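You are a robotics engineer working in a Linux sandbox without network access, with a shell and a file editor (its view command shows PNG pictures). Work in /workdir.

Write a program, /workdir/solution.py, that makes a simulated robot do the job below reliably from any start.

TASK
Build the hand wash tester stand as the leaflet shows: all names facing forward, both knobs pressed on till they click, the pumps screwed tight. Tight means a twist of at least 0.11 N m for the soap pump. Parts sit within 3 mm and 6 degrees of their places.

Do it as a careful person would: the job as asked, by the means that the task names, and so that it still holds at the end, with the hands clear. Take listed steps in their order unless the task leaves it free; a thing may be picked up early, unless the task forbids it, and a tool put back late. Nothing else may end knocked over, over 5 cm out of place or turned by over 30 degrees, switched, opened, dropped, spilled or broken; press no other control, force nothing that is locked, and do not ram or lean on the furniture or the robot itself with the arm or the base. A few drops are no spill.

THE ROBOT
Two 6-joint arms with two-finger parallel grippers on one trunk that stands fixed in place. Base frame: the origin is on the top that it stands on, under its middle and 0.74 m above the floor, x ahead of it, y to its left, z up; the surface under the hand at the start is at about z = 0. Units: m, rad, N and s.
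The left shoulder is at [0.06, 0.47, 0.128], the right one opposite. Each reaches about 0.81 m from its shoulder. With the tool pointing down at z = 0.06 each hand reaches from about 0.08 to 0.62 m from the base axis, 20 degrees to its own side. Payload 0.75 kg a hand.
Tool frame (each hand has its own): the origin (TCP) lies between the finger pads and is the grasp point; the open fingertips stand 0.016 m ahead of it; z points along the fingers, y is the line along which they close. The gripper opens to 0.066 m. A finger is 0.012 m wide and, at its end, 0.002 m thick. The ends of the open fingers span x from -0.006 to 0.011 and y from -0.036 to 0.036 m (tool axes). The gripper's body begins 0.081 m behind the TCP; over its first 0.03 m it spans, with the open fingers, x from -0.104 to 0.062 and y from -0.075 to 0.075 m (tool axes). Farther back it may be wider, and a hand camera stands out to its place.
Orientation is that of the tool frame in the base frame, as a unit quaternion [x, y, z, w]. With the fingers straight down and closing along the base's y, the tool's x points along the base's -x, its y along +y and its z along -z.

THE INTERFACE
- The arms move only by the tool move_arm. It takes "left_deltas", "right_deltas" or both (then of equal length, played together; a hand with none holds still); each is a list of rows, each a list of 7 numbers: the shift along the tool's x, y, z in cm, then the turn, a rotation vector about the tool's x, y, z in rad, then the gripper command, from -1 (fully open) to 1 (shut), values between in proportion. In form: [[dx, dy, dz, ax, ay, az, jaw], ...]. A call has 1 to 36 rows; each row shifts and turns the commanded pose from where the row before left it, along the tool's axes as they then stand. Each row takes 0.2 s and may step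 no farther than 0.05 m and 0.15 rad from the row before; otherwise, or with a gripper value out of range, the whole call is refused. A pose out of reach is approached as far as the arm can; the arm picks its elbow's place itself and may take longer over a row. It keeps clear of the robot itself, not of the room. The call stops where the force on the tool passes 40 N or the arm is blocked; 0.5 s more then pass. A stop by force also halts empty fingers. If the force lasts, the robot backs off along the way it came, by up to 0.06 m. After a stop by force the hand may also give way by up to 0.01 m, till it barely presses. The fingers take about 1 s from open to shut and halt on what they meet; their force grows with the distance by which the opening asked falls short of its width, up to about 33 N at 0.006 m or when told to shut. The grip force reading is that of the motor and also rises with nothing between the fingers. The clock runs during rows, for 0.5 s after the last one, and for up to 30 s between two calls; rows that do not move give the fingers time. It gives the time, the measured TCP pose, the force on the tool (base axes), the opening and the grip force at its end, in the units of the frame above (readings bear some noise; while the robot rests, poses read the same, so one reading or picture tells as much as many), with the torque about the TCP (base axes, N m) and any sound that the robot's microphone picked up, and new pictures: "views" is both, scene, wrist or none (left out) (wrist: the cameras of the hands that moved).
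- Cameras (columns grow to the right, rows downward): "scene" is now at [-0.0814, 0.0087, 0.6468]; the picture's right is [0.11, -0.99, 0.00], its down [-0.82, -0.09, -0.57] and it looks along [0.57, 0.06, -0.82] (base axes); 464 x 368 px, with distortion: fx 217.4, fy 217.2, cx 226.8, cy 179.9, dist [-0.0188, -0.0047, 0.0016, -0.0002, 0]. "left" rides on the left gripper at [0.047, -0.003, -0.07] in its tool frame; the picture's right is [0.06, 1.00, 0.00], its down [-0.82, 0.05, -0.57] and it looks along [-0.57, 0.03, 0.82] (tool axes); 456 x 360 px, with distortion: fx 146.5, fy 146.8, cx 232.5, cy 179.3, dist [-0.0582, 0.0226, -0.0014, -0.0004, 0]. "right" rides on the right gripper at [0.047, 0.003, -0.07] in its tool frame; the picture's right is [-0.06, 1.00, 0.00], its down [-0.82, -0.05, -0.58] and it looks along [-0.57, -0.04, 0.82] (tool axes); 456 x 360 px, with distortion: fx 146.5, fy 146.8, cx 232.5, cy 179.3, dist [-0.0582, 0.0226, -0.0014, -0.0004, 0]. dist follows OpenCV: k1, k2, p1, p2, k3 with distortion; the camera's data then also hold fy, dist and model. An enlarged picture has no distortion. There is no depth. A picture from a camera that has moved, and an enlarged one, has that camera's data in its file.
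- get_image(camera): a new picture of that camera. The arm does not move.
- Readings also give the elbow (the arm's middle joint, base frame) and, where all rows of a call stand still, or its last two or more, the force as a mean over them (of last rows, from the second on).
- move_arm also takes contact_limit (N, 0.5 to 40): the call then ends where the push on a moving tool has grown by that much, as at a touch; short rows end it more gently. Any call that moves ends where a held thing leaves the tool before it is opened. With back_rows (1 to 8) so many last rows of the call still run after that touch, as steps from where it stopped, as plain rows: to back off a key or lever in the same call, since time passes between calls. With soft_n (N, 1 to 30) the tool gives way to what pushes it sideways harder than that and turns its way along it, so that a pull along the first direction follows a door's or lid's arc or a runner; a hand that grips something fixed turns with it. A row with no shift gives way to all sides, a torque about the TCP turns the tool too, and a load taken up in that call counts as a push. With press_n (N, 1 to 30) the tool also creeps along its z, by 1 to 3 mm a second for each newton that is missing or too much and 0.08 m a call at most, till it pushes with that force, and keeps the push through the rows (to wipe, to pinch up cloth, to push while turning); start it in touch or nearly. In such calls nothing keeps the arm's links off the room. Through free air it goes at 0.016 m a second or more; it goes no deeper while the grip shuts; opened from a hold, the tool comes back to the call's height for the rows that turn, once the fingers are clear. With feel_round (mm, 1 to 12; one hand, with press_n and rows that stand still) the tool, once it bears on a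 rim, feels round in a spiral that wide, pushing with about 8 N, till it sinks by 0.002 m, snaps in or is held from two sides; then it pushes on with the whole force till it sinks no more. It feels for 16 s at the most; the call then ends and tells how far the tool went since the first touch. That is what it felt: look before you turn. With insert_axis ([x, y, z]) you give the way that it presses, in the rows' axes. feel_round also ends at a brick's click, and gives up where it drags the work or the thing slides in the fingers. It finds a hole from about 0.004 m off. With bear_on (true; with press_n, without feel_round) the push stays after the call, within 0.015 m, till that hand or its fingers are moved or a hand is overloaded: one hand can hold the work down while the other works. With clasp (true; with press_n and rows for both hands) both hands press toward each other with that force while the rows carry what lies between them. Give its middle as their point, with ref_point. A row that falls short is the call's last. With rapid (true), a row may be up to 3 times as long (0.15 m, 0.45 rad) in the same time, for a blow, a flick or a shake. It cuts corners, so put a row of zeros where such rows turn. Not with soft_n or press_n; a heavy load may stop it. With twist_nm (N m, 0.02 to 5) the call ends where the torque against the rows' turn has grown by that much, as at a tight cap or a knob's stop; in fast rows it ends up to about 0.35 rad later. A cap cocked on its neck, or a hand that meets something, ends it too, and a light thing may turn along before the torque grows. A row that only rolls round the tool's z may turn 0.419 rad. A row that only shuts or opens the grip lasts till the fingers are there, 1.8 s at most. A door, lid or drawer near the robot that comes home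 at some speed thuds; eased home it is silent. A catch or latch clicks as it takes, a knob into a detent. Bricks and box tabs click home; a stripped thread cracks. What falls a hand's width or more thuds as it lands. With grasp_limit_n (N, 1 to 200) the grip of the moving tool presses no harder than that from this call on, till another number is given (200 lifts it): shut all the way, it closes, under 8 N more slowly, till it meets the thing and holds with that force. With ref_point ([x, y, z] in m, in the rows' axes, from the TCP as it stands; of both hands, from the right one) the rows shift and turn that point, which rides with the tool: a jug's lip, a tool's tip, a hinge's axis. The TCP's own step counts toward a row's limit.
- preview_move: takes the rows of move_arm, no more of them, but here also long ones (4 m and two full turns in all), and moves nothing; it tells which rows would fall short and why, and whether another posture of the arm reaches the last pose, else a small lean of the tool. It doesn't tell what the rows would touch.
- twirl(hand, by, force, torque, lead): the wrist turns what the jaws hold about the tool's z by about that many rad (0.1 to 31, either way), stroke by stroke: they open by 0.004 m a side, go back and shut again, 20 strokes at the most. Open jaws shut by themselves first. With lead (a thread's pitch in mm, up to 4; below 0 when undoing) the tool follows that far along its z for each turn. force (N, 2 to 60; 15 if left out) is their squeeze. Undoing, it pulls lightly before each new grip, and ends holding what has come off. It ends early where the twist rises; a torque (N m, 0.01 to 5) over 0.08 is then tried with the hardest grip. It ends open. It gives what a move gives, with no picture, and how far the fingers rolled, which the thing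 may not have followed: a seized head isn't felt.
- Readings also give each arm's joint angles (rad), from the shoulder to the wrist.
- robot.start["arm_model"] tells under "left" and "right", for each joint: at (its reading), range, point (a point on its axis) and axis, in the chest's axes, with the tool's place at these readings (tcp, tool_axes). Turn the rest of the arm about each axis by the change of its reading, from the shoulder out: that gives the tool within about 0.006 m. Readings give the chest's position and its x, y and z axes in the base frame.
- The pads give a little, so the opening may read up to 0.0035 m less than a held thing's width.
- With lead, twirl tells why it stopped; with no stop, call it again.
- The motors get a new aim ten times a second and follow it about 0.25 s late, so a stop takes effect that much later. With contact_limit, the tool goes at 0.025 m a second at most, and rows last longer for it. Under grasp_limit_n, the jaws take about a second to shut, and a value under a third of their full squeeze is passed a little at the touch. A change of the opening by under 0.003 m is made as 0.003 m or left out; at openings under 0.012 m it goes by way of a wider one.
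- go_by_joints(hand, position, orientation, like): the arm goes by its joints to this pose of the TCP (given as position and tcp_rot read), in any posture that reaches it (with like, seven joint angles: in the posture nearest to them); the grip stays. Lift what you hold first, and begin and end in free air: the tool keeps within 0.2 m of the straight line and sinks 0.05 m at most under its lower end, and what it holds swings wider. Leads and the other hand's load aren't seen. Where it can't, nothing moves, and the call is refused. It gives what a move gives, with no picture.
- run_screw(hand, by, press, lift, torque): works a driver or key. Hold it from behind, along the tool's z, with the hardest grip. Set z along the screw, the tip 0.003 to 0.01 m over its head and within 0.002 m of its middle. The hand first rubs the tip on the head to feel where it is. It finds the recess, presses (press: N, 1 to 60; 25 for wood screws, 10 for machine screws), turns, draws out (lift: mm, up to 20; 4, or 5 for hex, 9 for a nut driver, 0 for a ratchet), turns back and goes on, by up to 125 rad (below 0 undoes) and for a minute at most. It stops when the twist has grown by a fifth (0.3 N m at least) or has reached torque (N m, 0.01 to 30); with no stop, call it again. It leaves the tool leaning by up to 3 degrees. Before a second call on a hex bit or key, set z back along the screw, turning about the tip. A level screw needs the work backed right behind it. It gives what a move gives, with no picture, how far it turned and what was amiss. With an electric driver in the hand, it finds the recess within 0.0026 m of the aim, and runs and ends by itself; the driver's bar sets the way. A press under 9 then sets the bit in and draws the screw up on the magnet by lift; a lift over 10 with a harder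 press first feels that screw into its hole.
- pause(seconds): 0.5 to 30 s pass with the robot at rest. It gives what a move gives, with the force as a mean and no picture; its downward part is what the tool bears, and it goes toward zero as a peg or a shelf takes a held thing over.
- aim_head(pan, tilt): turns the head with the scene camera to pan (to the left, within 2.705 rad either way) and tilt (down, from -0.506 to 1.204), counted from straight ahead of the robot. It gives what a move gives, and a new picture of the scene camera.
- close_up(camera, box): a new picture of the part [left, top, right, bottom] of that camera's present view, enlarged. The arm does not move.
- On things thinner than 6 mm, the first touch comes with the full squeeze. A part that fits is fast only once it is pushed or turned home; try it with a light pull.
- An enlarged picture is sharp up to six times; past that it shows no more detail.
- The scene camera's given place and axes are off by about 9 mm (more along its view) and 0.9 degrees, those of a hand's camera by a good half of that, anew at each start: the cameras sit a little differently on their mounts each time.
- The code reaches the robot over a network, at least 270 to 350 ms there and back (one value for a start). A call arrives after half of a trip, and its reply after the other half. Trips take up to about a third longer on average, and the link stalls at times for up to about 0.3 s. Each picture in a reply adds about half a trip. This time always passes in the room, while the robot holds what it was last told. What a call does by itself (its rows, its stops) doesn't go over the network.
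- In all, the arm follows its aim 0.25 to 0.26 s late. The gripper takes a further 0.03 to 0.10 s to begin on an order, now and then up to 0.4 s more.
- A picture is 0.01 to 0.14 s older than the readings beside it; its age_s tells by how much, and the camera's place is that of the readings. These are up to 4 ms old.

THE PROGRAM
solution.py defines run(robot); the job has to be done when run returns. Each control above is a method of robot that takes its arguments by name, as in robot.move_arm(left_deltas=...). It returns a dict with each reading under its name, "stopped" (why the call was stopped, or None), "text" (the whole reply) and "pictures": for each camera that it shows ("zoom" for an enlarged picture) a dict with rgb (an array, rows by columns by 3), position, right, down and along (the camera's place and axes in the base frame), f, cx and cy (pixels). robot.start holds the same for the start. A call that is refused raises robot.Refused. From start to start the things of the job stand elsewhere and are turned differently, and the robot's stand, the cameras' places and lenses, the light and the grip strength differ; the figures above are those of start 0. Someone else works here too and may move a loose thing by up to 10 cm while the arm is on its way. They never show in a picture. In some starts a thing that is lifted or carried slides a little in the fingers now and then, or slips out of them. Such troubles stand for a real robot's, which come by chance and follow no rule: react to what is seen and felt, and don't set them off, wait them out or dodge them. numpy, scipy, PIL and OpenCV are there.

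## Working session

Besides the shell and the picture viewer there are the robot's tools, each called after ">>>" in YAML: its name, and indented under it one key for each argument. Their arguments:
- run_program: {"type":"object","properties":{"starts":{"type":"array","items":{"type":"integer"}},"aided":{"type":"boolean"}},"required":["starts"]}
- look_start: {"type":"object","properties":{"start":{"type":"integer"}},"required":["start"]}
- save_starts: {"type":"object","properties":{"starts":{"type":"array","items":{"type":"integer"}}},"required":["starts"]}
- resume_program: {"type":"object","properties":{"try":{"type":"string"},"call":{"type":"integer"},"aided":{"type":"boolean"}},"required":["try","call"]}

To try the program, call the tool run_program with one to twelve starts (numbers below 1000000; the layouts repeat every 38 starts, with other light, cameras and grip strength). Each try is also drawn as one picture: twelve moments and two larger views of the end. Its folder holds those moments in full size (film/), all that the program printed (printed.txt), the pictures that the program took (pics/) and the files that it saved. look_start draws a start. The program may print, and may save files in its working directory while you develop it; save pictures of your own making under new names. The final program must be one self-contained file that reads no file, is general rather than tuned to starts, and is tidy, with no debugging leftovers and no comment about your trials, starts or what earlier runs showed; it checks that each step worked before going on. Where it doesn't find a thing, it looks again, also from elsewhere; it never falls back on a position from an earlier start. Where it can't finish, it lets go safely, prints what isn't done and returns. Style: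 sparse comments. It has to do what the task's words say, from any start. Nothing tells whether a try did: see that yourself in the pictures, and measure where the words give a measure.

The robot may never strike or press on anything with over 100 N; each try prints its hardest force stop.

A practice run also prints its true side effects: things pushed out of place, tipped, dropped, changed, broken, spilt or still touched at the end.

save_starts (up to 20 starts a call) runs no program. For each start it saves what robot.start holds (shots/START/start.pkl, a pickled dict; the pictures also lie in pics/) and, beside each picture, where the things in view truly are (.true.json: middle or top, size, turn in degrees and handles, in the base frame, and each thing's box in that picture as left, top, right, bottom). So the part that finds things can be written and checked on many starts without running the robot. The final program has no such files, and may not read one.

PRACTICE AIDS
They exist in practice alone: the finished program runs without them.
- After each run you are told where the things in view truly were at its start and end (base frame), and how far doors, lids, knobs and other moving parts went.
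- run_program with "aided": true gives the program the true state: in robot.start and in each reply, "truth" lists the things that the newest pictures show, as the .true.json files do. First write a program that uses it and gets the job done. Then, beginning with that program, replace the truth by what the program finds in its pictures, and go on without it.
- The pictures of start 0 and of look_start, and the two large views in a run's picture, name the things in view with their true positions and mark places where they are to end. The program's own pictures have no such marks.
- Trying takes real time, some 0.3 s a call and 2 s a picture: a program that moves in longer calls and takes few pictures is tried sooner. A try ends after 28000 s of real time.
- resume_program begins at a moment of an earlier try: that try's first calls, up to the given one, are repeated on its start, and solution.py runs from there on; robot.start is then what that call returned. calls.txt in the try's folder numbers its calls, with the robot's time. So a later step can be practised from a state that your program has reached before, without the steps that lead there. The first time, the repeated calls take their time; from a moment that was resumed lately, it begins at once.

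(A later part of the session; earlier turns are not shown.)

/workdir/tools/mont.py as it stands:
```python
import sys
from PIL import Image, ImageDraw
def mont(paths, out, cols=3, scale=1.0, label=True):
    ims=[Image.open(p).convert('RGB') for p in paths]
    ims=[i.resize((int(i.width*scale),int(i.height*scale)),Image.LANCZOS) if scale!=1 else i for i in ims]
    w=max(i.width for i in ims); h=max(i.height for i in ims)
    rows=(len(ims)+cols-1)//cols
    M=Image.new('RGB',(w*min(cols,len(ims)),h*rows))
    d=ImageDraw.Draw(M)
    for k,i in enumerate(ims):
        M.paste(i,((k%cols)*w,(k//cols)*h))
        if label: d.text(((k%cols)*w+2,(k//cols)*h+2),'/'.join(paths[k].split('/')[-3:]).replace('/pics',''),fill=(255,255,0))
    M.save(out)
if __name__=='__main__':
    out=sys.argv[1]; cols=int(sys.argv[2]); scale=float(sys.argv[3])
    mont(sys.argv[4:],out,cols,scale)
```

View /workdir/view/a.png

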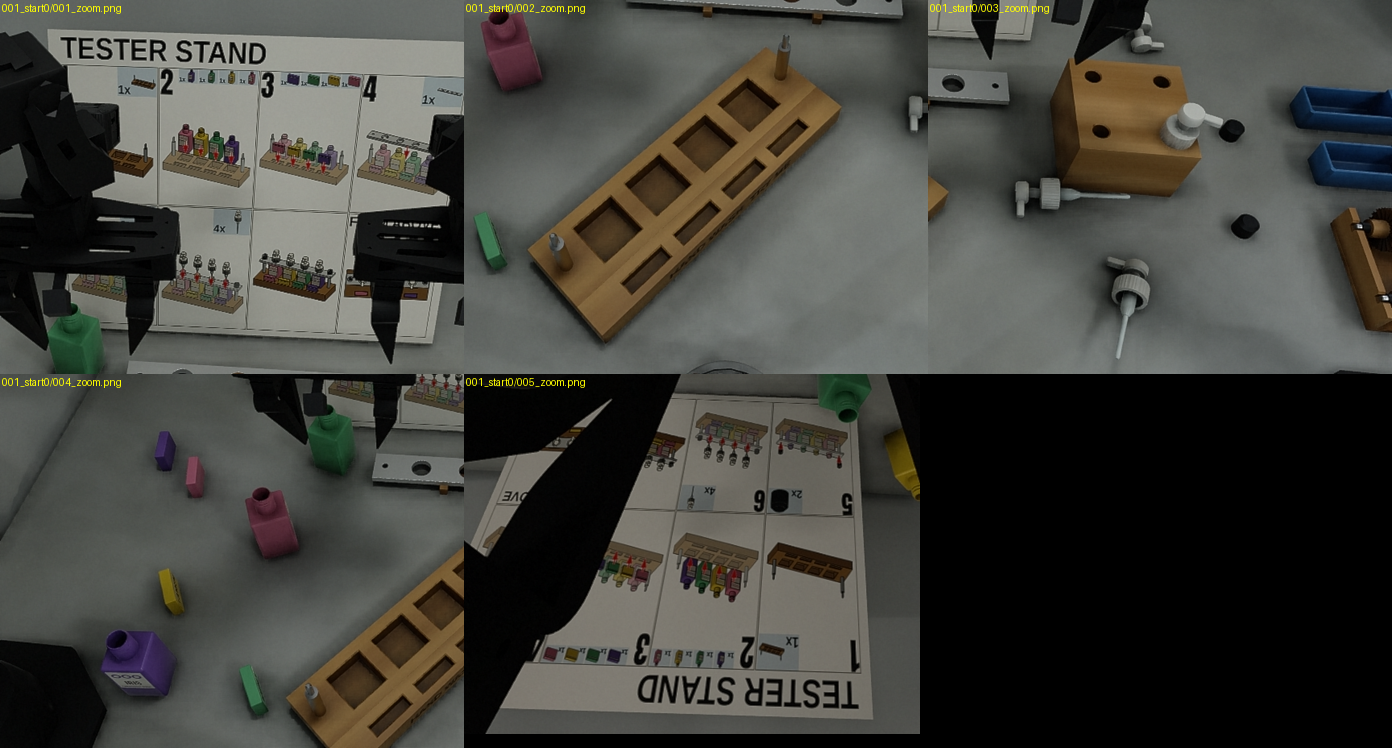

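View /workdir/view/b.png

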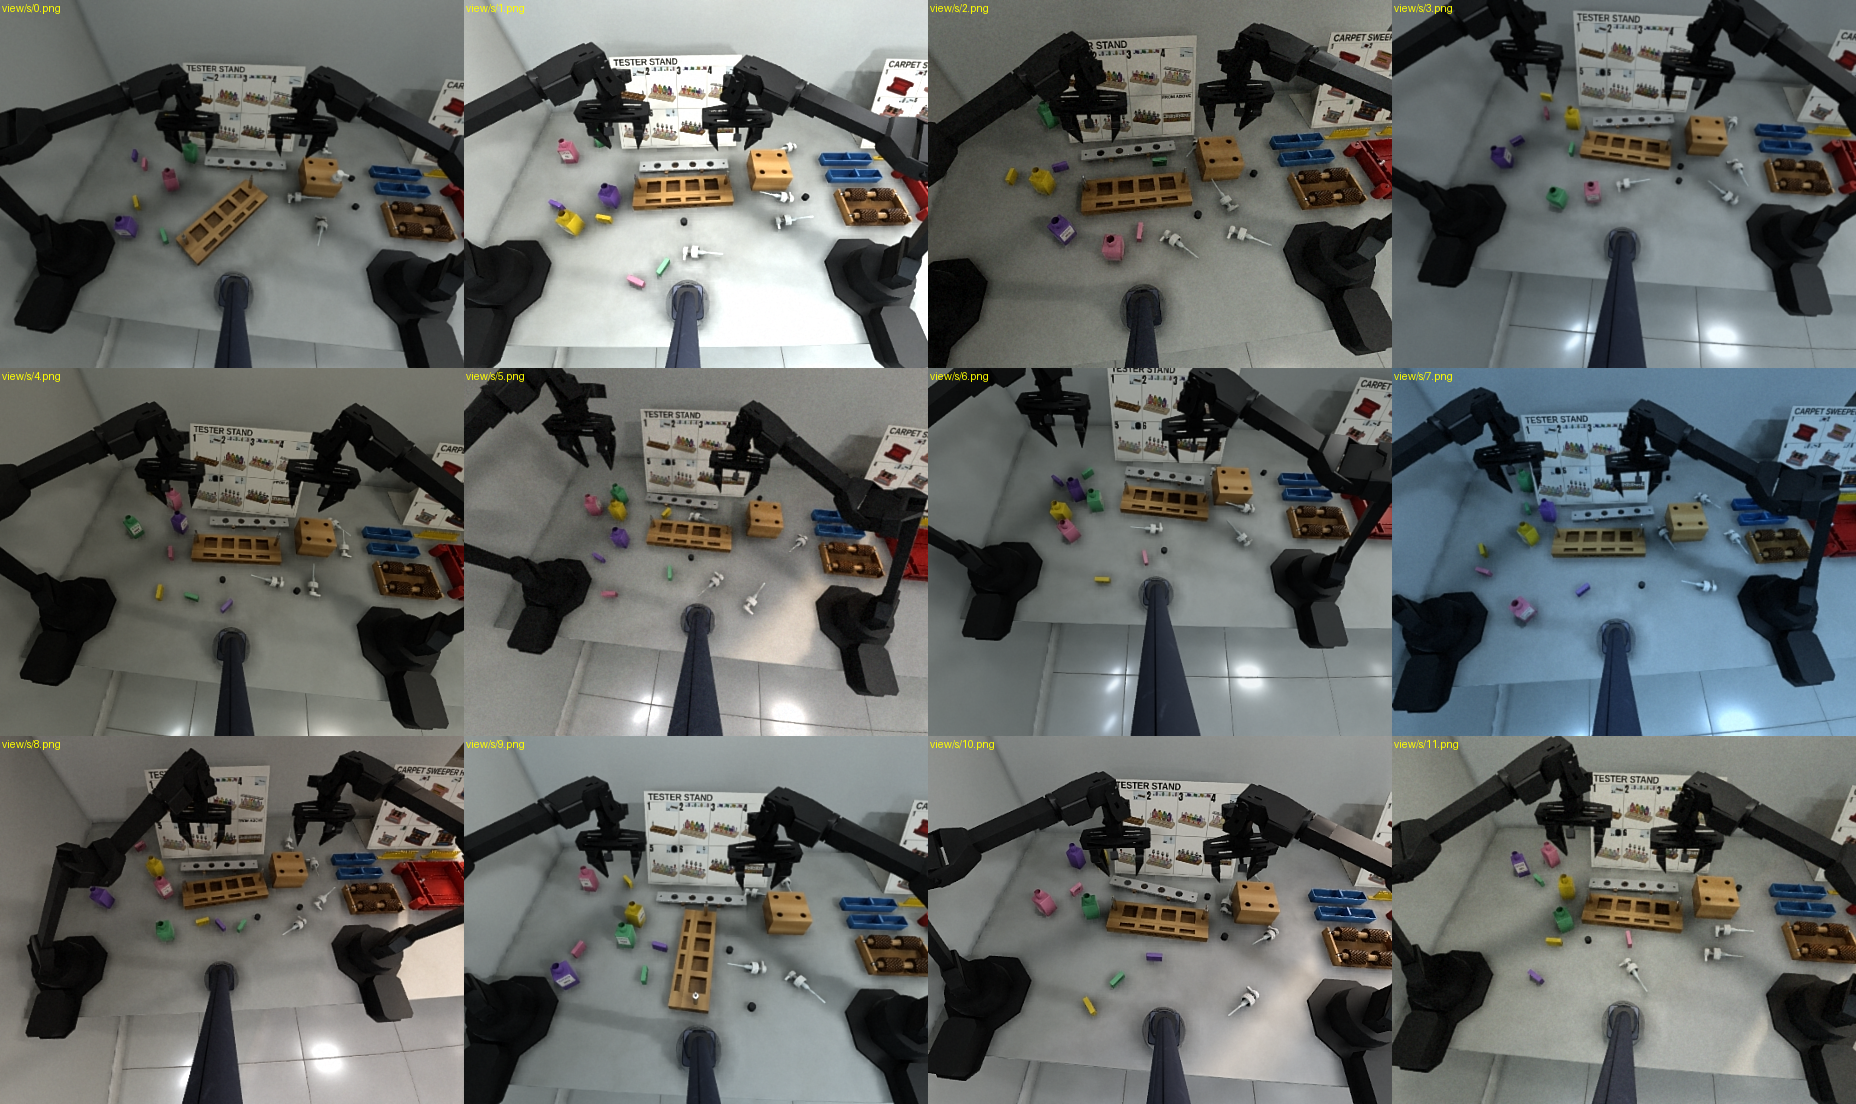

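```bash
cd /workdir; python3 - <<'EOF'
import pickle, json
for i in range(20):
    s=pickle.load(open(f'shots/{i}/start.pkl','rb'))
    t=json.load(open(f'shots/{i}/pics/000_scene.true.json'))['things']
    def f(x): return '(%d,%d,%d|%d,%d)'%(x['centre'][0]*1000,x['centre'][1]*1000,x['centre'][2]*1000,x['yaw'],x['tilt'])
    print(i, len(t), 'L',s['left_position'],'R',s['right_position'],'head',s.get('head pan, tilt'), s['pictures']['scene']['position'], s['pictures']['scene']['f'], s['pictures']['left']['f'], s['chest position'])
    for key in ['base','bar','bottle','tile','pump','knob']:
        print('   ',key,' '.join(f(x) for x in t if x['name'].endswith(key)))
EOF
```

```text
0 16 L [0.3201, 0.149, 0.2168] R [0.3279, -0.1283, 0.2162] head [0.11, 0.965] [-0.0814  0.0087  0.6468] 217.4 146.5 [0.0, 0.0001, 0.1282]
    base (210,47,48|-39,0)
    bar (439,-4,15|-89,0)
    bottle (321,244,47|25,0) (581,317,47|-138,0) (452,200,47|164,0) (142,334,47|-85,0)
    tile (396,367,15|-166,0) (234,342,15|30,0) (134,220,15|32,0) (434,419,15|-169,0)
    pump (575,-312,19|-131,100) (305,-210,19|129,100) (196,-242,19|21,100) (349,-301,62|-19,0)
    knob (415,-392,9|114,0) (298,-380,9|-149,0)
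1 16 L [0.3178, 0.1555, 0.2401] R [0.331, -0.1185, 0.2155] head [-0.002, 0.963] [-8.080e-02 -2.000e-04  6.468e-01] 233.4 146.5 [-0.0, 0.0, 0.128]
    base (317,16,48|-87,0)
    bar (424,15,15|-88,0)
    bottle (466,414,47|-84,0) (203,330,47|-114,0) (545,322,47|-157,0) (289,235,47|165,0)
    tile (52,130,15|67,0) (224,246,15|79,0) (87,64,15|-34,0) (270,401,15|68,0)
    pump (118,-40,19|124,100) (215,-311,19|134,100) (305,-273,19|-57,100) (501,-339,19|-29,100)
    knob (301,-370,9|-61,0) (218,12,9|152,0)
2 16 L [0.3448, 0.0728, 0.2143] R [0.3473, -0.2318, 0.2169] head [-0.103, 0.991] [-0.0832 -0.0079  0.6447] 250.9 146.5 [0.0001, -0.0001, 0.128]
    base (303,-5,48|-90,0)
    bar (464,9,15|-88,0)
    bottle (142,61,47|80,0) (354,257,47|158,0) (629,278,47|131,0) (201,188,47|-43,0)
    tile (183,-5,15|-11,0) (398,363,15|171,0) (407,-84,15|-90,0) (420,221,15|105,0)
    pump (453,-197,19|3,100) (132,-102,19|82,100) (273,-250,19|-116,100) (133,-283,19|96,100)
    knob (220,-168,9|105,0) (339,-368,9|-95,0)
3 16 L [0.3435, 0.238, 0.2493] R [0.3274, -0.1301, 0.244] head [0.073, 1.129] [-0.0936  0.0049  0.6348] 210.6 146.5 [-0.0001, 0.0001, 0.1279]
    base (325,8,48|-95,0)
    bar (457,-12,15|-83,0)
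    bottle (150,99,47|-78,0) (427,207,47|176,0) (125,201,47|75,0) (250,411,47|8,0)
    tile (469,319,15|16,0) (552,339,15|78,0) (312,195,15|179,0) (334,395,15|-50,0)
    pump (258,-365,19|52,100) (193,-302,19|-83,100) (195,-24,19|142,100) (455,-365,19|13,100)
    knob (275,-178,9|-59,0) (221,-171,9|21,0)
4 16 L [0.3075, 0.1755, 0.2529] R [0.3166, -0.1565, 0.2651] head [0.099, 1.018] [-0.0851  0.0075  0.6428] 210.9 146.5 [-0.0001, 0.0, 0.128]
    base (319,11,48|-86,0)
    bar (447,-29,15|-86,0)
    bottle (506,274,47|-123,0) (583,388,47|126,0) (358,386,47|-39,0) (395,225,47|-23,0)
    tile (277,234,15|-164,0) (134,235,15|-175,0) (131,134,15|-101,0) (115,24,15|142,0)
    pump (453,-367,19|77,100) (217,-97,19|-55,100) (229,-252,19|-143,100) (385,-380,19|-143,100)
    knob (202,46,9|50,0) (189,-194,9|79,0)
5 16 L [0.3045, 0.2874, 0.3176] R [0.3454, -0.064, 0.2141] head [0.11, 1.075] [-0.0896  0.0077  0.6385] 199.2 146.5 [0.0, -0.0001, 0.1281]
    base (301,57,48|-90,0)
    bar (463,109,15|-93,0)
    bottle (385,447,47|13,0) (370,344,47|165,0) (447,360,47|63,0) (250,300,47|85,0)
    tile (53,286,15|98,0) (392,160,15|150,0) (145,106,15|-171,0) (175,363,15|-114,0)
    pump (375,17,19|108,100) (118,-26,19|0,100) (93,-177,19|-173,100) (303,-328,19|-3,100)
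    knob (520,-214,9|59,0) (214,42,9|120,0)
6 16 L [0.3477, 0.2312, 0.2506] R [0.3392, -0.0896, 0.2152] head [0.023, 1.201] [-0.0994  0.0014  0.6302] 202.5 146.5 [-0.0001, 0.0, 0.1279]
    base (324,-25,48|-95,0)
    bar (446,-23,15|-98,0)
    bottle (193,285,47|-134,0) (261,323,47|177,0) (309,215,47|9,0) (353,289,47|-154,0)
    tile (115,37,15|-166,0) (41,163,15|-91,0) (449,269,15|137,0) (411,377,15|-126,0)
    pump (224,37,19|-46,100) (466,-254,19|114,100) (215,-272,19|-98,100) (321,-290,19|-58,100)
    knob (483,-413,9|104,0) (145,-24,9|-171,0)
7 16 L [0.357, 0.2176, 0.2362] R [0.3429, -0.0753, 0.2146] head [-0.063, 1.038] [-0.0865 -0.0046  0.6412] 219.6 146.5 [-0.0001, -0.0001, 0.1279]
    base (310,41,48|-93,0)
    bar (435,-10,15|-88,0)
    bottle (90,251,47|-42,0) (343,274,47|-128,0) (596,323,47|80,0) (438,219,47|78,0)
    tile (223,404,15|-110,0) (302,426,15|25,0) (477,306,15|16,0) (145,91,15|-53,0)
    pump (278,-421,19|51,100) (317,-195,14|112,90) (145,-254,19|-60,100) (464,-371,19|73,100)
    knob (617,-249,9|-77,0) (153,-86,9|-17,0)
8 16 L [0.3514, 0.0308, 0.2143] R [0.3503, -0.2768, 0.2167] head [-0.033, 1.094] [-0.0907 -0.0023  0.6371] 200.4 146.5 [-0.0002, -0.0001, 0.1278]
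    base (318,-22,48|-83,0)
    bar (435,-5,15|-90,0)
    bottle (323,197,47|-48,0) (415,236,47|151,0) (157,175,47|98,0) (291,409,47|163,0)
    tile (554,323,15|-43,0) (194,58,15|104,0) (173,-73,15|144,0) (179,-2,15|-142,0)
    pump (162,-244,19|-17,100) (572,-313,19|-154,100) (271,-389,19|169,100) (406,-376,19|38,100)
    knob (207,-132,9|73,0) (240,-289,9|93,0)
9 16 L [0.3627, 0.2067, 0.2174] R [0.3293, -0.1247, 0.2169] head [0.042, 0.953] [-0.0802  0.0033  0.6476] 243.0 146.5 [-0.0001, -0.0001, 0.1281]
    base (241,15,48|175,0)
    bar (453,2,15|-91,0)
    bottle (506,394,47|-93,0) (359,204,47|-15,0) (284,218,47|-94,0) (157,355,47|-55,0)
    tile (246,355,15|159,0) (523,264,15|40,0) (176,150,15|1,0) (265,119,15|76,0)
    pump (153,-274,19|80,100) (470,-197,19|107,100) (215,-126,19|-51,100) (519,-294,19|45,100)
    knob (265,-84,9|125,0) (105,-132,9|12,0)
10 16 L [0.3296, 0.1273, 0.2157] R [0.3207, -0.1442, 0.2157] head [0.079, 0.981] [-0.0823  0.0061  0.6454] 245.5 146.5 [0.0001, -0.0, 0.1281]
    base (313,35,48|-93,0)
    bar (439,61,15|-102,0)
    bottle (338,396,47|61,0) (555,262,47|-134,0) (333,246,47|106,0) (550,349,47|69,0)
    tile (418,319,15|-33,0) (44,189,15|41,0) (117,130,15|-37,0) (190,37,15|91,0)
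    pump (412,-191,19|-155,100) (277,-277,19|-13,100) (520,-285,19|59,100) (80,-190,19|-10,100)
    knob (424,-122,9|179,0) (274,-167,9|23,0)
11 16 L [0.3307, 0.1249, 0.2621] R [0.331, -0.118, 0.2155] head [0.066, 0.99] [-0.0829  0.0052  0.6448] 237.1 146.5 [-0.0002, -0.0001, 0.1281]
    base (325,-7,48|-93,0)
    bar (437,-5,15|-90,0)
    bottle (536,299,47|50,0) (392,210,47|-173,0) (269,196,47|33,0) (483,395,47|-62,0)
    tile (230,-1,15|-167,0) (206,215,15|90,0) (436,322,15|-130,0) (100,241,15|-121,0)
    pump (486,-239,19|-81,100) (276,-311,19|126,100) (120,-22,19|75,100) (194,-269,19|123,100)
    knob (224,119,9|51,0) (456,-362,9|-41,0)
12 16 L [0.3302, 0.1253, 0.2173] R [0.3235, -0.1415, 0.2167] head [0.014, 1.004] [-0.0837  0.001   0.6438] 248.8 146.5 [0.0, 0.0, 0.1281]
    base (264,20,48|-90,0)
    bar (443,-14,15|-93,0)
    bottle (81,335,47|-139,0) (417,279,47|178,0) (537,294,47|-76,0) (218,299,47|-161,0)
    tile (290,220,15|-28,0) (106,26,15|-26,0) (361,93,15|145,0) (382,29,15|118,0)
    pump (365,-127,19|-102,100) (268,-376,19|57,100) (392,-383,19|-53,100) (136,-186,19|164,100)
    knob (298,-313,9|-88,0) (376,-43,9|-109,0)
13 16 L [0.353, 0.2233, 0.216] R [0.3391, -0.0932, 0.2412] head [-0.035, 0.927] [-0.0784 -0.0029  0.6497] 200.9 146.5 [0.0, -0.0, 0.128]
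    base (303,-5,48|-90,0)
    bar (452,-12,15|-92,0)
    bottle (440,215,47|-166,0) (533,242,47|-27,0) (371,207,47|-61,0) (303,217,47|92,0)
    tile (136,57,15|21,0) (212,151,15|-151,0) (390,312,15|-166,0) (75,89,15|-13,0)
    pump (278,-306,19|89,100) (448,-326,19|43,100) (170,-68,19|92,100) (93,-246,19|61,100)
    knob (395,23,9|-168,0) (282,-221,9|141,0)
14 16 L [0.3073, 0.2847, 0.2759] R [0.2835, -0.0464, 0.2488] head [0.049, 1.07] [-0.0889  0.0034  0.6387] 212.9 146.5 [-0.0001, -0.0, 0.1281]
    base (304,60,48|90,0)
    bar (434,40,15|-93,0)
    bottle (317,269,47|94,0) (228,333,47|40,0) (321,455,47|52,0) (119,29,47|-152,0)
    tile (121,121,15|2,0) (260,251,15|120,0) (405,274,15|28,0) (194,237,15|8,0)
    pump (213,-347,19|97,100) (197,91,19|-53,100) (227,-151,19|-151,100)
    knob (173,-66,9|-61,0) (127,-147,9|-93,0)
15 16 L [0.3284, 0.1304, 0.2671] R [0.369, -0.194, 0.2162] head [-0.037, 1.011] [-0.0842 -0.0027  0.6432] 242.9 146.5 [0.0001, -0.0, 0.1279]
    base (317,13,48|-89,0)
    bar (424,1,15|-87,0)
    bottle (308,261,47|-119,0) (282,380,47|-82,0) (423,322,47|-1,0) (139,31,47|-121,0)
    tile (411,191,15|105,0) (72,246,15|116,0) (149,167,15|163,0) (216,103,15|114,0)
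    pump (277,-374,19|59,100) (116,-160,19|-34,100) (549,-346,19|-94,100) (121,-280,19|20,100)
    knob (224,11,9|138,0) (282,-288,9|71,0)
16 16 L [0.3225, 0.1447, 0.2615] R [0.3325, -0.1144, 0.2223] head [-0.044, 1.075] [-0.0893 -0.0031  0.6384] 220.2 146.5 [-0.0, -0.0001, 0.128]
    base (306,42,48|-95,0)
    bar (431,-24,15|-86,0)
    bottle (168,334,47|89,0) (242,333,47|-158,0) (420,361,47|177,0) (448,217,47|128,0)
    tile (217,126,15|-81,0) (309,384,15|101,0) (363,267,15|-165,0) (109,131,15|-93,0)
    pump (116,-37,19|14,100) (190,-326,19|120,100) (335,-199,61|44,8) (523,-279,19|-72,100)
    knob (161,-200,9|-177,0) (271,-299,9|87,0)
17 16 L [0.279, 0.0746, 0.2712] R [0.3176, -0.1527, 0.2158] head [-0.194, 0.906] [-0.0785 -0.016   0.6515] 198.6 146.5 [-0.0002, -0.0001, 0.128]
    base (312,-9,48|-91,0)
    bar (417,35,15|-87,0)
    bottle (493,386,47|29,0) (145,40,47|87,0) (582,303,47|-1,0) (362,265,47|-106,0)
    tile (192,166,15|71,0) (406,330,15|56,0) (245,199,15|152,0) (306,286,15|79,0)
    pump (215,-144,19|136,100) (201,-356,19|90,100) (111,-171,19|43,100) (522,-296,19|-127,100)
    knob (276,-192,9|-78,0)
18 16 L [0.3115, 0.2801, 0.3141] R [0.3472, -0.0502, 0.2139] head [0.152, 0.944] [-0.0805  0.0122  0.6484] 198.4 146.5 [0.0, 0.0001, 0.1281]
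    base (303,45,48|-90,0)
    bar (419,97,15|-98,0)
    bottle (302,338,47|56,0) (522,397,47|-105,0) (159,244,47|-168,0) (151,141,47|-38,0)
    tile (489,20,15|-92,0) (226,420,15|30,0) (386,340,15|53,0) (255,256,15|-48,0)
    pump (312,-338,19|-169,100) (550,-262,19|158,100) (166,-137,19|-117,100) (174,26,19|126,100)
    knob (364,-348,9|-176,0) (183,-254,9|-19,0)
19 16 L [0.3089, 0.1735, 0.2601] R [0.3373, -0.1007, 0.2509] head [-0.129, 0.92] [-0.0786 -0.0106  0.6504] 200.7 146.5 [0.0, -0.0001, 0.1281]
    base (310,60,48|-84,0)
    bar (435,51,15|-89,0)
    bottle (637,342,47|87,0) (151,301,47|174,0) (385,286,47|102,0) (219,288,47|128,0)
    tile (99,86,15|67,0) (94,168,15|-30,0) (233,372,15|137,0) (522,431,15|-33,0)
    pump (182,-220,19|-133,100) (314,-205,61|-145,4) (189,-337,19|84,100) (520,-272,19|151,100)
    knob (209,-56,9|-103,0) (414,-301,9|131,0)
```

```bash
cd /workdir; python3 - <<'EOF'
import json
for i in (14,17):
    t=json.load(open(f'shots/{i}/pics/000_scene.true.json'))['things']
    print([ (x['name'],x['centre']) for x in t][-7:])
EOF
cat > solution.py <<'EOF'
import numpy as np, os, sys
from scipy.spatial.transform import Rotation as Rot
def run(robot):
    print(os.getcwd(), os.listdir('.'))
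    s = robot.start
    q=[0,1,0,0]
    r=robot.go_by_joints(hand='left',position=[0.30,0.42,0.28],orientation=q)
    print(r['text'])
    r=robot.go_by_joints(hand='right',position=[0.30,-0.42,0.28],orientation=q)
    print(r['text'])
    r=robot.aim_head(pan=0.0,tilt=0.95)
    print(r['text'])
    c=r['pictures']['scene']
    def px(p):
        d=np.array(p)-c['position']; z=d@c['along']
        return np.array([c['cx']+c['f']*(d@c['right'])/z, c['cy']+c['f']*(d@c['down'])/z])
    def zoom(p,w):
        u,v=px(p)
        return robot.close_up(camera='scene',box=[u-w/2,v-w*0.4,u+w/2,v+w*0.4])
    r=zoom([0.58,0,0.12],150); print(r['text'])
    for y in (0.14,0.0,-0.14):
        for p in ([0.6,y,0.16],[0.54,y,0.05]):
            r=zoom(p,60); print(r['text'])
    for i in range(3):
        r=robot.move_arm(left_deltas=[[0,0,0,0,0,0,-1]]*2)
        print(r['text'])
    r=robot.move_arm(left_deltas=[[0,0,1,0,0,0,-1]]*2)
    print(r['text'])
    print(r.keys())
    r=robot.preview_move(left_deltas=[[-50,0,0,0,0,0,-1]]*2)
    print(r['text'])
EOF
```

```text
[('locking bar', [0.434, 0.04, 0.015]), ('soap pump', [0.213, -0.347, 0.019]), ('soap pump', [0.197, 0.091, 0.019]), ('soap pump', [0.227, -0.151, 0.019]), ('locking knob', [0.173, -0.066, 0.009]), ('locking knob', [0.127, -0.147, 0.009]), ('bar rest', [0.434, 0.04, 0.006])]
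[('locking bar', [0.417, 0.035, 0.015]), ('soap pump', [0.215, -0.144, 0.019]), ('soap pump', [0.201, -0.356, 0.019]), ('soap pump', [0.111, -0.171, 0.019]), ('soap pump', [0.522, -0.296, 0.019]), ('locking knob', [0.276, -0.192, 0.009]), ('pump holder', [0.385, -0.26, 0.037])]
```

>>> run_program:
  starts: [1]

```text
start 1: the program ran to its end; ended at 14 s after 15 calls; force stops 0; side effects: none; picture: runs/003_start1/film.png
truly, at the start (base frame, m): tester base middle [0.317, 0.016, 0.048], turned -87.0 degrees; pink tester bottle middle [0.466, 0.414, 0.047], turned -84.0 degrees; pink scent tile middle [0.052, 0.13, 0.015], turned 67.0 degrees; yellow tester bottle middle [0.203, 0.33, 0.047], turned -114.0 degrees; yellow scent tile middle [0.224, 0.246, 0.015], turned 79.0 degrees; green tester bottle middle [0.545, 0.322, 0.047], turned -157.0 degrees; green scent tile middle [0.087, 0.064, 0.015], turned -34.0 degrees; purple tester bottle middle [0.289, 0.235, 0.047], turned 165.0 degrees; purple scent tile middle [0.27, 0.401, 0.015], turned 68.0 degrees; locking bar middle [0.424, 0.015, 0.015], turned -88.0 degrees; soap pump middle [0.118, -0.04, 0.019], turned 124.0 degrees; soap pump middle [0.215, -0.311, 0.019], turned 134.0 degrees; soap pump middle [0.305, -0.273, 0.019], turned -57.0 degrees; soap pump middle [0.501, -0.339, 0.019], turned -29.0 degrees; locking knob middle [0.301, -0.37, 0.009], turned -61.0 degrees; locking knob middle [0.218, 0.012, 0.009], turned 152.0 degrees
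truly, at the end (base frame, m): tester base middle [0.317, 0.016, 0.048], turned -87.0 degrees; pink tester bottle middle [0.466, 0.414, 0.047], turned -84.0 degrees; pink scent tile middle [0.052, 0.13, 0.015], turned 67.0 degrees; yellow tester bottle middle [0.203, 0.33, 0.047], turned -114.0 degrees; yellow scent tile middle [0.224, 0.246, 0.015], turned 79.0 degrees; green tester bottle middle [0.545, 0.322, 0.047], turned -157.0 degrees; green scent tile middle [0.087, 0.064, 0.015], turned -34.0 degrees; purple tester bottle middle [0.289, 0.235, 0.047], turned 165.0 degrees; purple scent tile middle [0.27, 0.401, 0.015], turned 68.0 degrees; locking bar middle [0.424, 0.015, 0.015], turned -88.0 degrees; soap pump middle [0.118, -0.04, 0.019], turned 124.0 degrees; soap pump middle [0.215, -0.311, 0.019], turned 134.0 degrees; soap pump middle [0.305, -0.273, 0.019], turned -57.0 degrees; soap pump middle [0.501, -0.339, 0.019], turned -29.0 degrees; locking knob middle [0.301, -0.37, 0.009], turned -61.0 degrees; locking knob middle [0.218, 0.012, 0.009], turned 152.0 degrees
ow a turn about the tool's z of: [3.142, -2.793]
chest position: [-0.0, 0.0, 0.128]
chest axes: [[1.0, 0.0, 0.0], [0.0, 1.0, 0.0], [0.0, 0.0, 1.0]]
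head pan, tilt: [0.002, 0.949]
time_s: 12.0
left_position: [0.3008, 0.4191, 0.2751]
left_tcp_rot: [0.0, 1.0, 0.002, -0.008]
left_contact_force: [1.6, -1.5, 0.6]
left_mean force: [1.66, -0.66, 0.97]
left_torque: [0.01, -0.04, 0.02]
left_grip_width: 0.0661
left_gripper_force: 0.0
left_joint angles: [0.209, -0.349, 0.0, 1.772, -0.002, 1.738, 0.209]
left_elbow: [0.0138, 0.48, 0.4301]
right_position: [0.3006, -0.4187, 0.2752]
right_tcp_rot: [-0.001, 1.0, -0.003, -0.009]
right_contact_force: [1.6, 0.8, 1.4]
right_mean force: [1.72, 0.87, 0.85]
right_torque: [0.03, -0.02, -0.06]
right_grip_width: 0.0661
right_gripper_force: 0.2
right_joint angles: [0.211, -0.351, 0.0, 1.772, -0.002, 1.74, 0.209]
right_elbow: [0.0141, -0.48, 0.4301]
left joints allow a turn about the tool's z of: [3.142, -2.793]
chest position: [-0.0, 0.0, 0.128]
chest axes: [[1.0, 0.0, 0.0], [0.0, 1.0, 0.0], [0.0, 0.0, 1.0]]
head pan, tilt: [0.002, 0.949]
time_s: 13.2
left_position: [0.3005, 0.4191, 0.2563]
left_tcp_rot: [0.0, 1.0, 0.003, -0.009]
left_contact_force: [3.6, -1.1, 1.8]
left_torque: [0.03, 0.02, 0.01]
left_grip_width: 0.0661
left_gripper_force: 0.1
left_joint angles: [0.209, -0.358, 0.0, 1.841, -0.002, 1.677, 0.209]
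left_elbow: [0.0121, 0.4798, 0.43]
right_position: [0.3006, -0.4188, 0.2752]
right_tcp_rot: [-0.001, 1.0, -0.003, -0.009]
right_contact_force: [2.2, 0.5, 0.4]
right_torque: [0.05, -0.01, -0.03]
right_grip_width: 0.0661
right_gripper_force: 0.0
right_joint angles: [0.211, -0.351, 0.0, 1.772, -0.002, 1.74, 0.209]
right_elbow: [0.0141, -0.48, 0.4301]
left joints allow a turn about the tool's z of: [3.142, -2.793]
chest position: [-0.0, 0.0, 0.128]
chest axes: [[1.0, 0.0, 0.0], [0.0, 1.0, 0.0], [0.0, 0.0, 1.0]]
head pan, tilt: [0.002, 0.949]
dict_keys(['stopped', 'text', 'time_s', 'left_position', 'left_tcp_rot', 'left_contact_force', 'left_torque', 'left_grip_width', 'left_gripper_force', 'left_joint angles', 'left_elbow', 'right_position', 'right_tcp_rot', 'right_contact_force', 'right_torque', 'right_grip_width', 'right_gripper_force', 'right_joint angles', 'right_elbow', "left joints allow a turn about the tool's z of", 'chest position', 'chest axes', 'head pan, tilt', 'pictures'])
left hand would fall short: row 1, 2 (row 1: the arm is stretched; short by 0.236 m and 0.0 rad; no clear posture reaches the last pose from here)
```

```bash
cd /workdir; head -c 3500 runs/003_start1/printed.txt; ls runs/003_start1/pics; python3 tools/mont.py view/a.png 3 1.3 runs/003_start1/pics/*_zoom.png
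```

```text
/workdir/runs/003_start1 ['.link', 'solution.py', 'printed.txt', 'pics']
time_s: 1.7
left_position: [0.3021, 0.4186, 0.2761]
left_tcp_rot: [0.0, 1.0, 0.002, -0.007]
left_contact_force: [2.3, -0.6, 1.8]
left_torque: [-0.01, -0.05, 0.04]
left_grip_width: 0.0661
left_gripper_force: 0.0
left_joint angles: [0.211, -0.347, 0.0, 1.766, -0.002, 1.738, 0.209]
left_elbow: [0.0149, 0.48, 0.4299]
right_position: [0.331, -0.1186, 0.2154]
right_tcp_rot: [-0.004, 1.0, -0.008, -0.007]
right_contact_force: [1.6, 1.9, 0.1]
right_torque: [-0.01, 0.07, -0.01]
right_grip_width: 0.0661
right_gripper_force: 0.0
right_joint angles: [0.913, 0.311, 0.0, 1.194, 0.002, 1.656, 0.904]
right_elbow: [0.151, -0.3531, 0.3949]
chest position: [-0.0, 0.0, 0.128]
chest axes: [[1.0, 0.0001, 0.0], [-0.0001, 1.0, 0.0], [0.0, 0.0, 1.0]]
head pan, tilt: [-0.002, 0.963]
time_s: 3.5
left_position: [0.3016, 0.4185, 0.2755]
left_tcp_rot: [0.0, 1.0, 0.002, -0.008]
left_contact_force: [2.4, -0.5, 1.2]
left_torque: [0.01, -0.04, 0.02]
left_grip_width: 0.0661
left_gripper_force: 0.0
left_joint angles: [0.211, -0.347, 0.0, 1.768, -0.002, 1.738, 0.209]
left_elbow: [0.0149, 0.48, 0.4299]
right_position: [0.3017, -0.4181, 0.2762]
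right_tcp_rot: [-0.001, 1.0, -0.003, -0.007]
right_contact_force: [2.6, 1.3, 2.0]
right_torque: [0.04, -0.05, 0.0]
right_grip_width: 0.0661
right_gripper_force: 0.0
right_joint angles: [0.213, -0.347, 0.0, 1.766, -0.002, 1.74, 0.209]
right_elbow: [0.015, -0.48, 0.4301]
chest position: [-0.0, 0.0, 0.128]
chest axes: [[1.0, -0.0001, 0.0], [0.0001, 1.0, 0.0], [0.0, 0.0, 1.0]]
head pan, tilt: [-0.002, 0.963]
time_s: 4.8
left_position: [0.3014, 0.4186, 0.2754]
left_tcp_rot: [0.0, 1.0, 0.002, -0.008]
left_contact_force: [2.7, -0.4, 1.7]
left_torque: [0.0, -0.01, 0.05]
left_grip_width: 0.0661
left_gripper_force: 0.1
left_joint angles: [0.209, -0.349, 0.0, 1.77, -0.002, 1.738, 0.209]
left_elbow: [0.0149, 0.48, 0.4299]
right_position: [0.3015, -0.4183, 0.276]
right_tcp_rot: [-0.001, 1.0, -0.003, -0.008]
right_contact_force: [2.0, 0.9, 1.5]
right_torque: [0.02, -0.02, -0.04]
right_grip_width: 0.0661
right_gripper_force: 0.0
right_joint angles: [0.213, -0.349, 0.0, 1.768, -0.002, 1.74, 0.209]
right_elbow: [0.0141, -0.48, 0.4301]
chest position: [-0.0, 0.0, 0.128]
chest axes: [[1.0, 0.0, 0.0], [0.0, 1.0, 0.0], [0.0, 0.0, 1.0]]
head pan, tilt: [0.002, 0.949]
3.06 times; it has an f, cx and cy of its own
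7.67 times; it has an f, cx and cy of its own
7.70 times; it has an f, cx and cy of its own
7.69 times; it has an f, cx and cy of its own
7.71 times; it has an f, cx and cy of its own
7.67 times; it has an f, cx and cy of its own
7.70 times; it has an f, cx and cy of its own
time_s: 9.5
left_position: [0.3011, 0.4188, 0.2752]
left_tcp_rot: [0.0, 1.0, 0.002, -0.008]
left_contact_force: [1.2, -0.8, 1.2]
left_mean force: [2.14, -0.82, 0.97]
left_torque: [0.02, -0.05, 0.06]
left_grip_width: 0.0661
left_gripper_force: 0.0
left_joint angles: [0.209, -0.349, 0.0, 1.772, -0.002, 1.738, 0.209]
left_elbow: [0.0138, 0.48, 0.4301]
right_position: [0.301, -0.4185, 0.2757]
right_tcp_rot: [-0.001, 1.0, -0.003, -0.009]
right_contact_force: [1.7, 0.8, 1.0]
right_mean force: [1.95, 0.78, 0.95]
right_torque: [0.02, -0.04, -0.05]
right_grip_width: 0.0661
right_gripper_force: 0.1
right_joint angles: [0.211, -0.349, 0.0, 1.77, -0.002, 1.74, 0.209]
right_elbow: [0.0141, -0.48, 0.4301]
left joints allow a turn about the tool's z of: [3.142, -2.793]
chest position: [-0.0, 0.0, 0.128]
chest axes: [[1.0,000_left.json
000_left.png
000_right.json
000_right.png
000_scene.json
000_scene.png
003_scene.json
003_scene.png
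004_zoom.json
004_zoom.png
005_zoom.json
005_zoom.png
006_zoom.json
006_zoom.png
007_zoom.json
007_zoom.png
008_zoom.json
008_zoom.png
009_zoom.json
009_zoom.png
010_zoom.json
010_zoom.png
```

View /workdir/view/a.png

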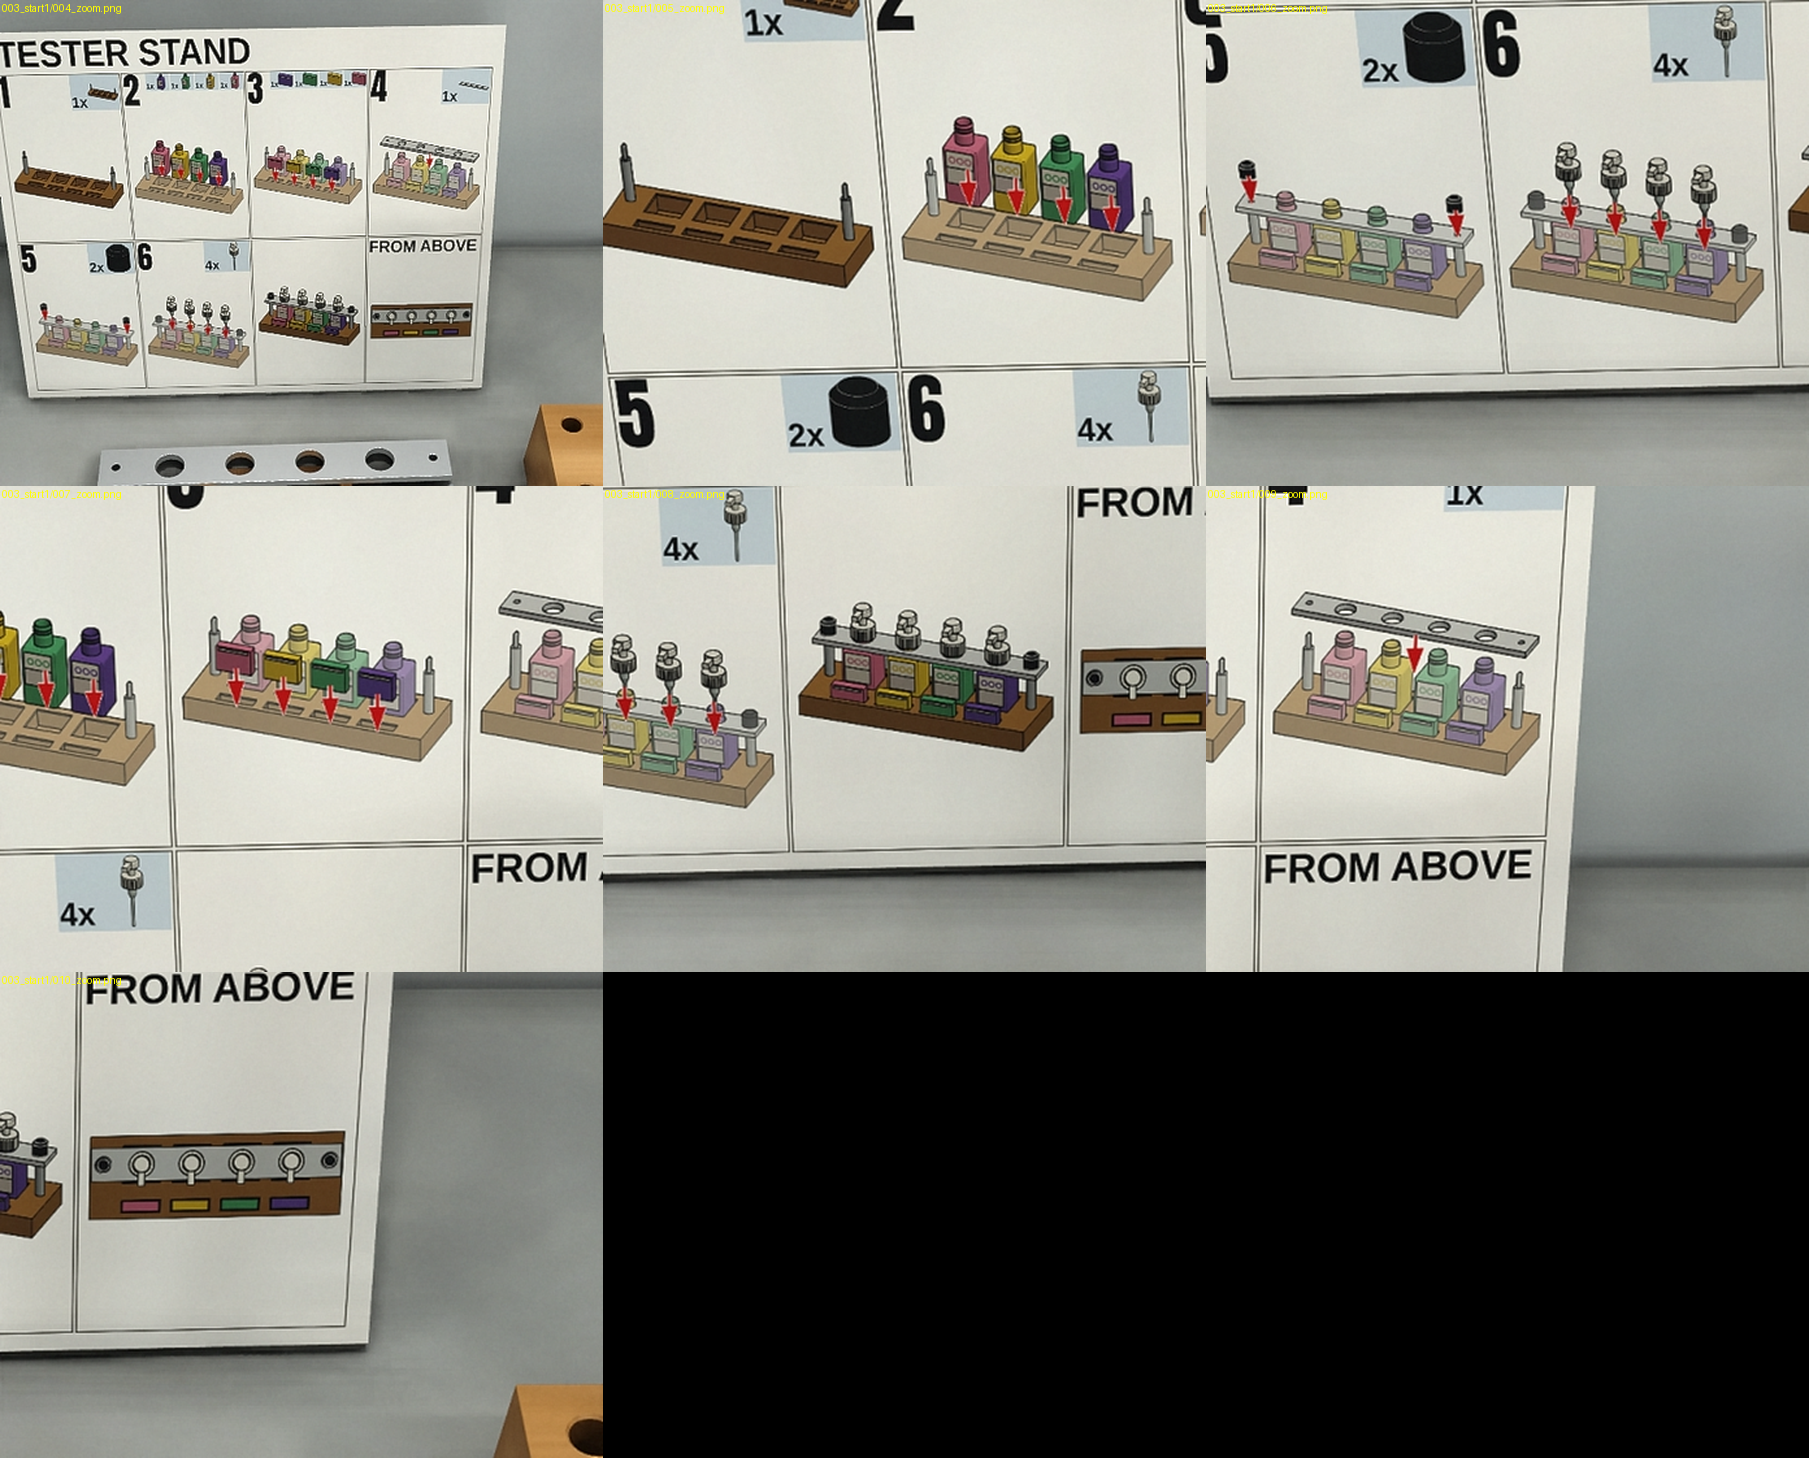

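```bash
cd /workdir; mkdir -p src exp
cat > exp/lib0.py <<'EOF'
import numpy as np, pickle
from scipy.spatial.transform import Rotation as Rot
def rx(a): return Rot.from_rotvec([a,0,0]).as_matrix()
def ry(a): return Rot.from_rotvec([0,a,0]).as_matrix()
def rz(a): return Rot.from_rotvec([0,0,a]).as_matrix()
def T(R,p):
    M=np.eye(4); M[:3,:3]=R; M[:3,3]=p; return M
DOWN=np.diag([-1.,1,-1])
def tool(yaw,tilt=0,lean=None):
    """camera looks toward yaw; tool z leans toward `lean` (default yaw) by tilt"""
    if lean is None: lean=yaw
    return rz(lean)@ry(-tilt)@rz(yaw-lean)@DOWN
class Rig:
    def __init__(s,robot):
        s.r=robot; s.last=robot.start; s.log=[('start',{},robot.start)]
        s.cmd={h:s.pose(h) for h in('left','right')}; s.jaw={'left':-1,'right':-1}
    def call(s,name,tag=None,**k):
        r=getattr(s.r,name)(**k)
        if 'left_position' in r: s.last=r
        s.log.append((name,dict(k,tag=tag,cmd={h:c.copy() for h,c in s.cmd.items()},last={a:b for a,b in s.last.items() if a not in('pictures','text')}),r))
        return r
    def save(s): pickle.dump(s.log,open('log.pkl','wb'))
    def pose(s,h): return T(Rot.from_quat(s.last[h+'_tcp_rot']).as_matrix(),s.last[h+'_position'])
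    def go(s,h,M,like=None):
        k={} if like is None else dict(like=like)
        old=s.cmd[h]; s.cmd[h]=M.copy()
        try: return s.call('go_by_joints',hand=h,position=M[:3,3].tolist(),orientation=Rot.from_matrix(M[:3,:3]).as_quat().tolist(),**k)
        except s.r.Refused as e:
            print('refused',e); s.cmd[h]=old
    def rows(s,A,B,step,jaw,astep=0.14):
        rv=Rot.from_matrix(A[:3,:3].T@B[:3,:3]).as_rotvec(); d=B[:3,3]-A[:3,3]
        n=max(1,int(np.ceil(max(np.linalg.norm(d)/step,np.linalg.norm(rv)/astep))))
        out=[]; R=A[:3,:3]
        for i in range(n):
            out.append([*(R.T@d/n*100),*(rv/n),jaw]); R=R@Rot.from_rotvec(rv/n).as_matrix()
        return [[float(v) for v in r] for r in out]
    def line(s,h,M,step=0.03,wait=0,**k):
        rows=s.rows(s.cmd[h],M,step,s.jaw[h])+[[0,0,0,0,0,0,s.jaw[h]]]*wait
        s.cmd[h]=M.copy()
        for i in range(0,len(rows),36):
            r=s.call('move_arm',**{h+'_deltas':rows[i:i+36]},**k)
            if r['stopped']: print('STOP',r['stopped']); break
        return r
    def grip(s,h,jaw,n=1,**k):
        s.jaw[h]=jaw
        return s.call('move_arm',**{h+'_deltas':[[0,0,0,0,0,0,jaw]]*n},**k)
    def zoom(s,cam,c,p,w,tag=None):
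        d=np.array(p)-c['position']; z=d@c['along']
        u,v=c['cx']+c['f']*(d@c['right'])/z, c['cy']+c['f']*(d@c['down'])/z
        H,W=c['rgb'].shape[:2]; h=w*H/W
        u=np.clip(u,w/2,W-w/2); v=np.clip(v,h/2,H-h/2)
        return s.call('close_up',tag=tag,camera=cam,box=[float(x) for x in(u-w/2,v-h/2,u+w/2,v+h/2)])
EOF
cat > exp/e1.py <<'EOF'
def run(robot):
    g=Rig(robot)
    tr={}
    for t in robot.start['truth']: tr.setdefault(t['name'],[]).append(t)
    g.go('right',T(DOWN,[0.3,-0.42,0.28]))
    h='left'
    M=T(tool(-1.0),[0.28,0.1,0.16]); g.go(h,M)
    def rep(tag):
        P=g.pose(h); C=g.cmd[h]
        print(tag,'t',g.last['time_s'],'meas',np.round(P[:3,3]*1000,1),'err',np.round((P[:3,3]-C[:3,3])*1000,1),np.round(np.degrees(Rot.from_matrix(P[:3,:3]@C[:3,:3].T).as_rotvec()),2),g.last[h+'_contact_force'])
    rep('go')
    for i in range(4): g.call('pause',seconds=1.0); rep('pause')
    for ax in range(3):
        for sg in (1,-1):
            for i in range(6):
                M=g.cmd[h].copy(); M[ax,3]+=0.002*sg; g.line(h,M); rep(f'step{ax} {sg}')
    for dz in (0.05,-0.05,0.05,-0.05):
        M=g.cmd[h].copy(); M[2,3]+=dz; g.line(h,M,step=0.02); rep(f'dz {dz}')
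        for i in range(2): g.call('pause',seconds=2.0); rep('pause')
    def look(h,p,yaw,tilt,dist,ws,tag):
        R=tool(yaw,tilt); cam=np.array([0.047,0,-0.07]); ray=np.array([0.05,0,1.0])
        M=T(R,np.array(p)-R@(cam+ray*dist))
        U=M.copy(); U[2,3]=max(0.2,U[2,3])
        if g.go(h,U) is None: return
        g.line(h,M,wait=2)
        c=g.call('get_image',tag=tag,camera=h)['pictures'][h]
        for w in ws: g.zoom(h,c,p,w,tag)
        g.line(h,U)
    b=tr['purple tester bottle'][0]['centre']
    look('left',b,-0.8,0.0,0.16,[130],'bottle')
    look('left',b,-0.8,0.9,0.2,[130],'bottle')
    b=tr['green scent tile'][0]['centre']
    look('left',tr['yellow scent tile'][0]['centre'],-2.6,0.4,0.2,[80],'tile')
    look('left',tr['yellow scent tile'][0]['centre'],0,0.4,0.2,[80],'tile')
    look('left',[0.32,0.08,0.03],0,0.0,0.2,[200],'base')
    g.go('left',T(DOWN,[0.3,0.42,0.28]))
    p=tr['soap pump'][1]['centre']
    look('right',p,0.8,0,0.15,[150],'pump')
    look('right',p,0.0,0.8,0.2,[150],'pump')
    look('right',tr['locking knob'][0]['centre'],0.0,0.6,0.2,[76],'knob')
    g.save()
EOF
cat exp/lib0.py exp/e1.py > solution.py
```

```text
(no output)
```

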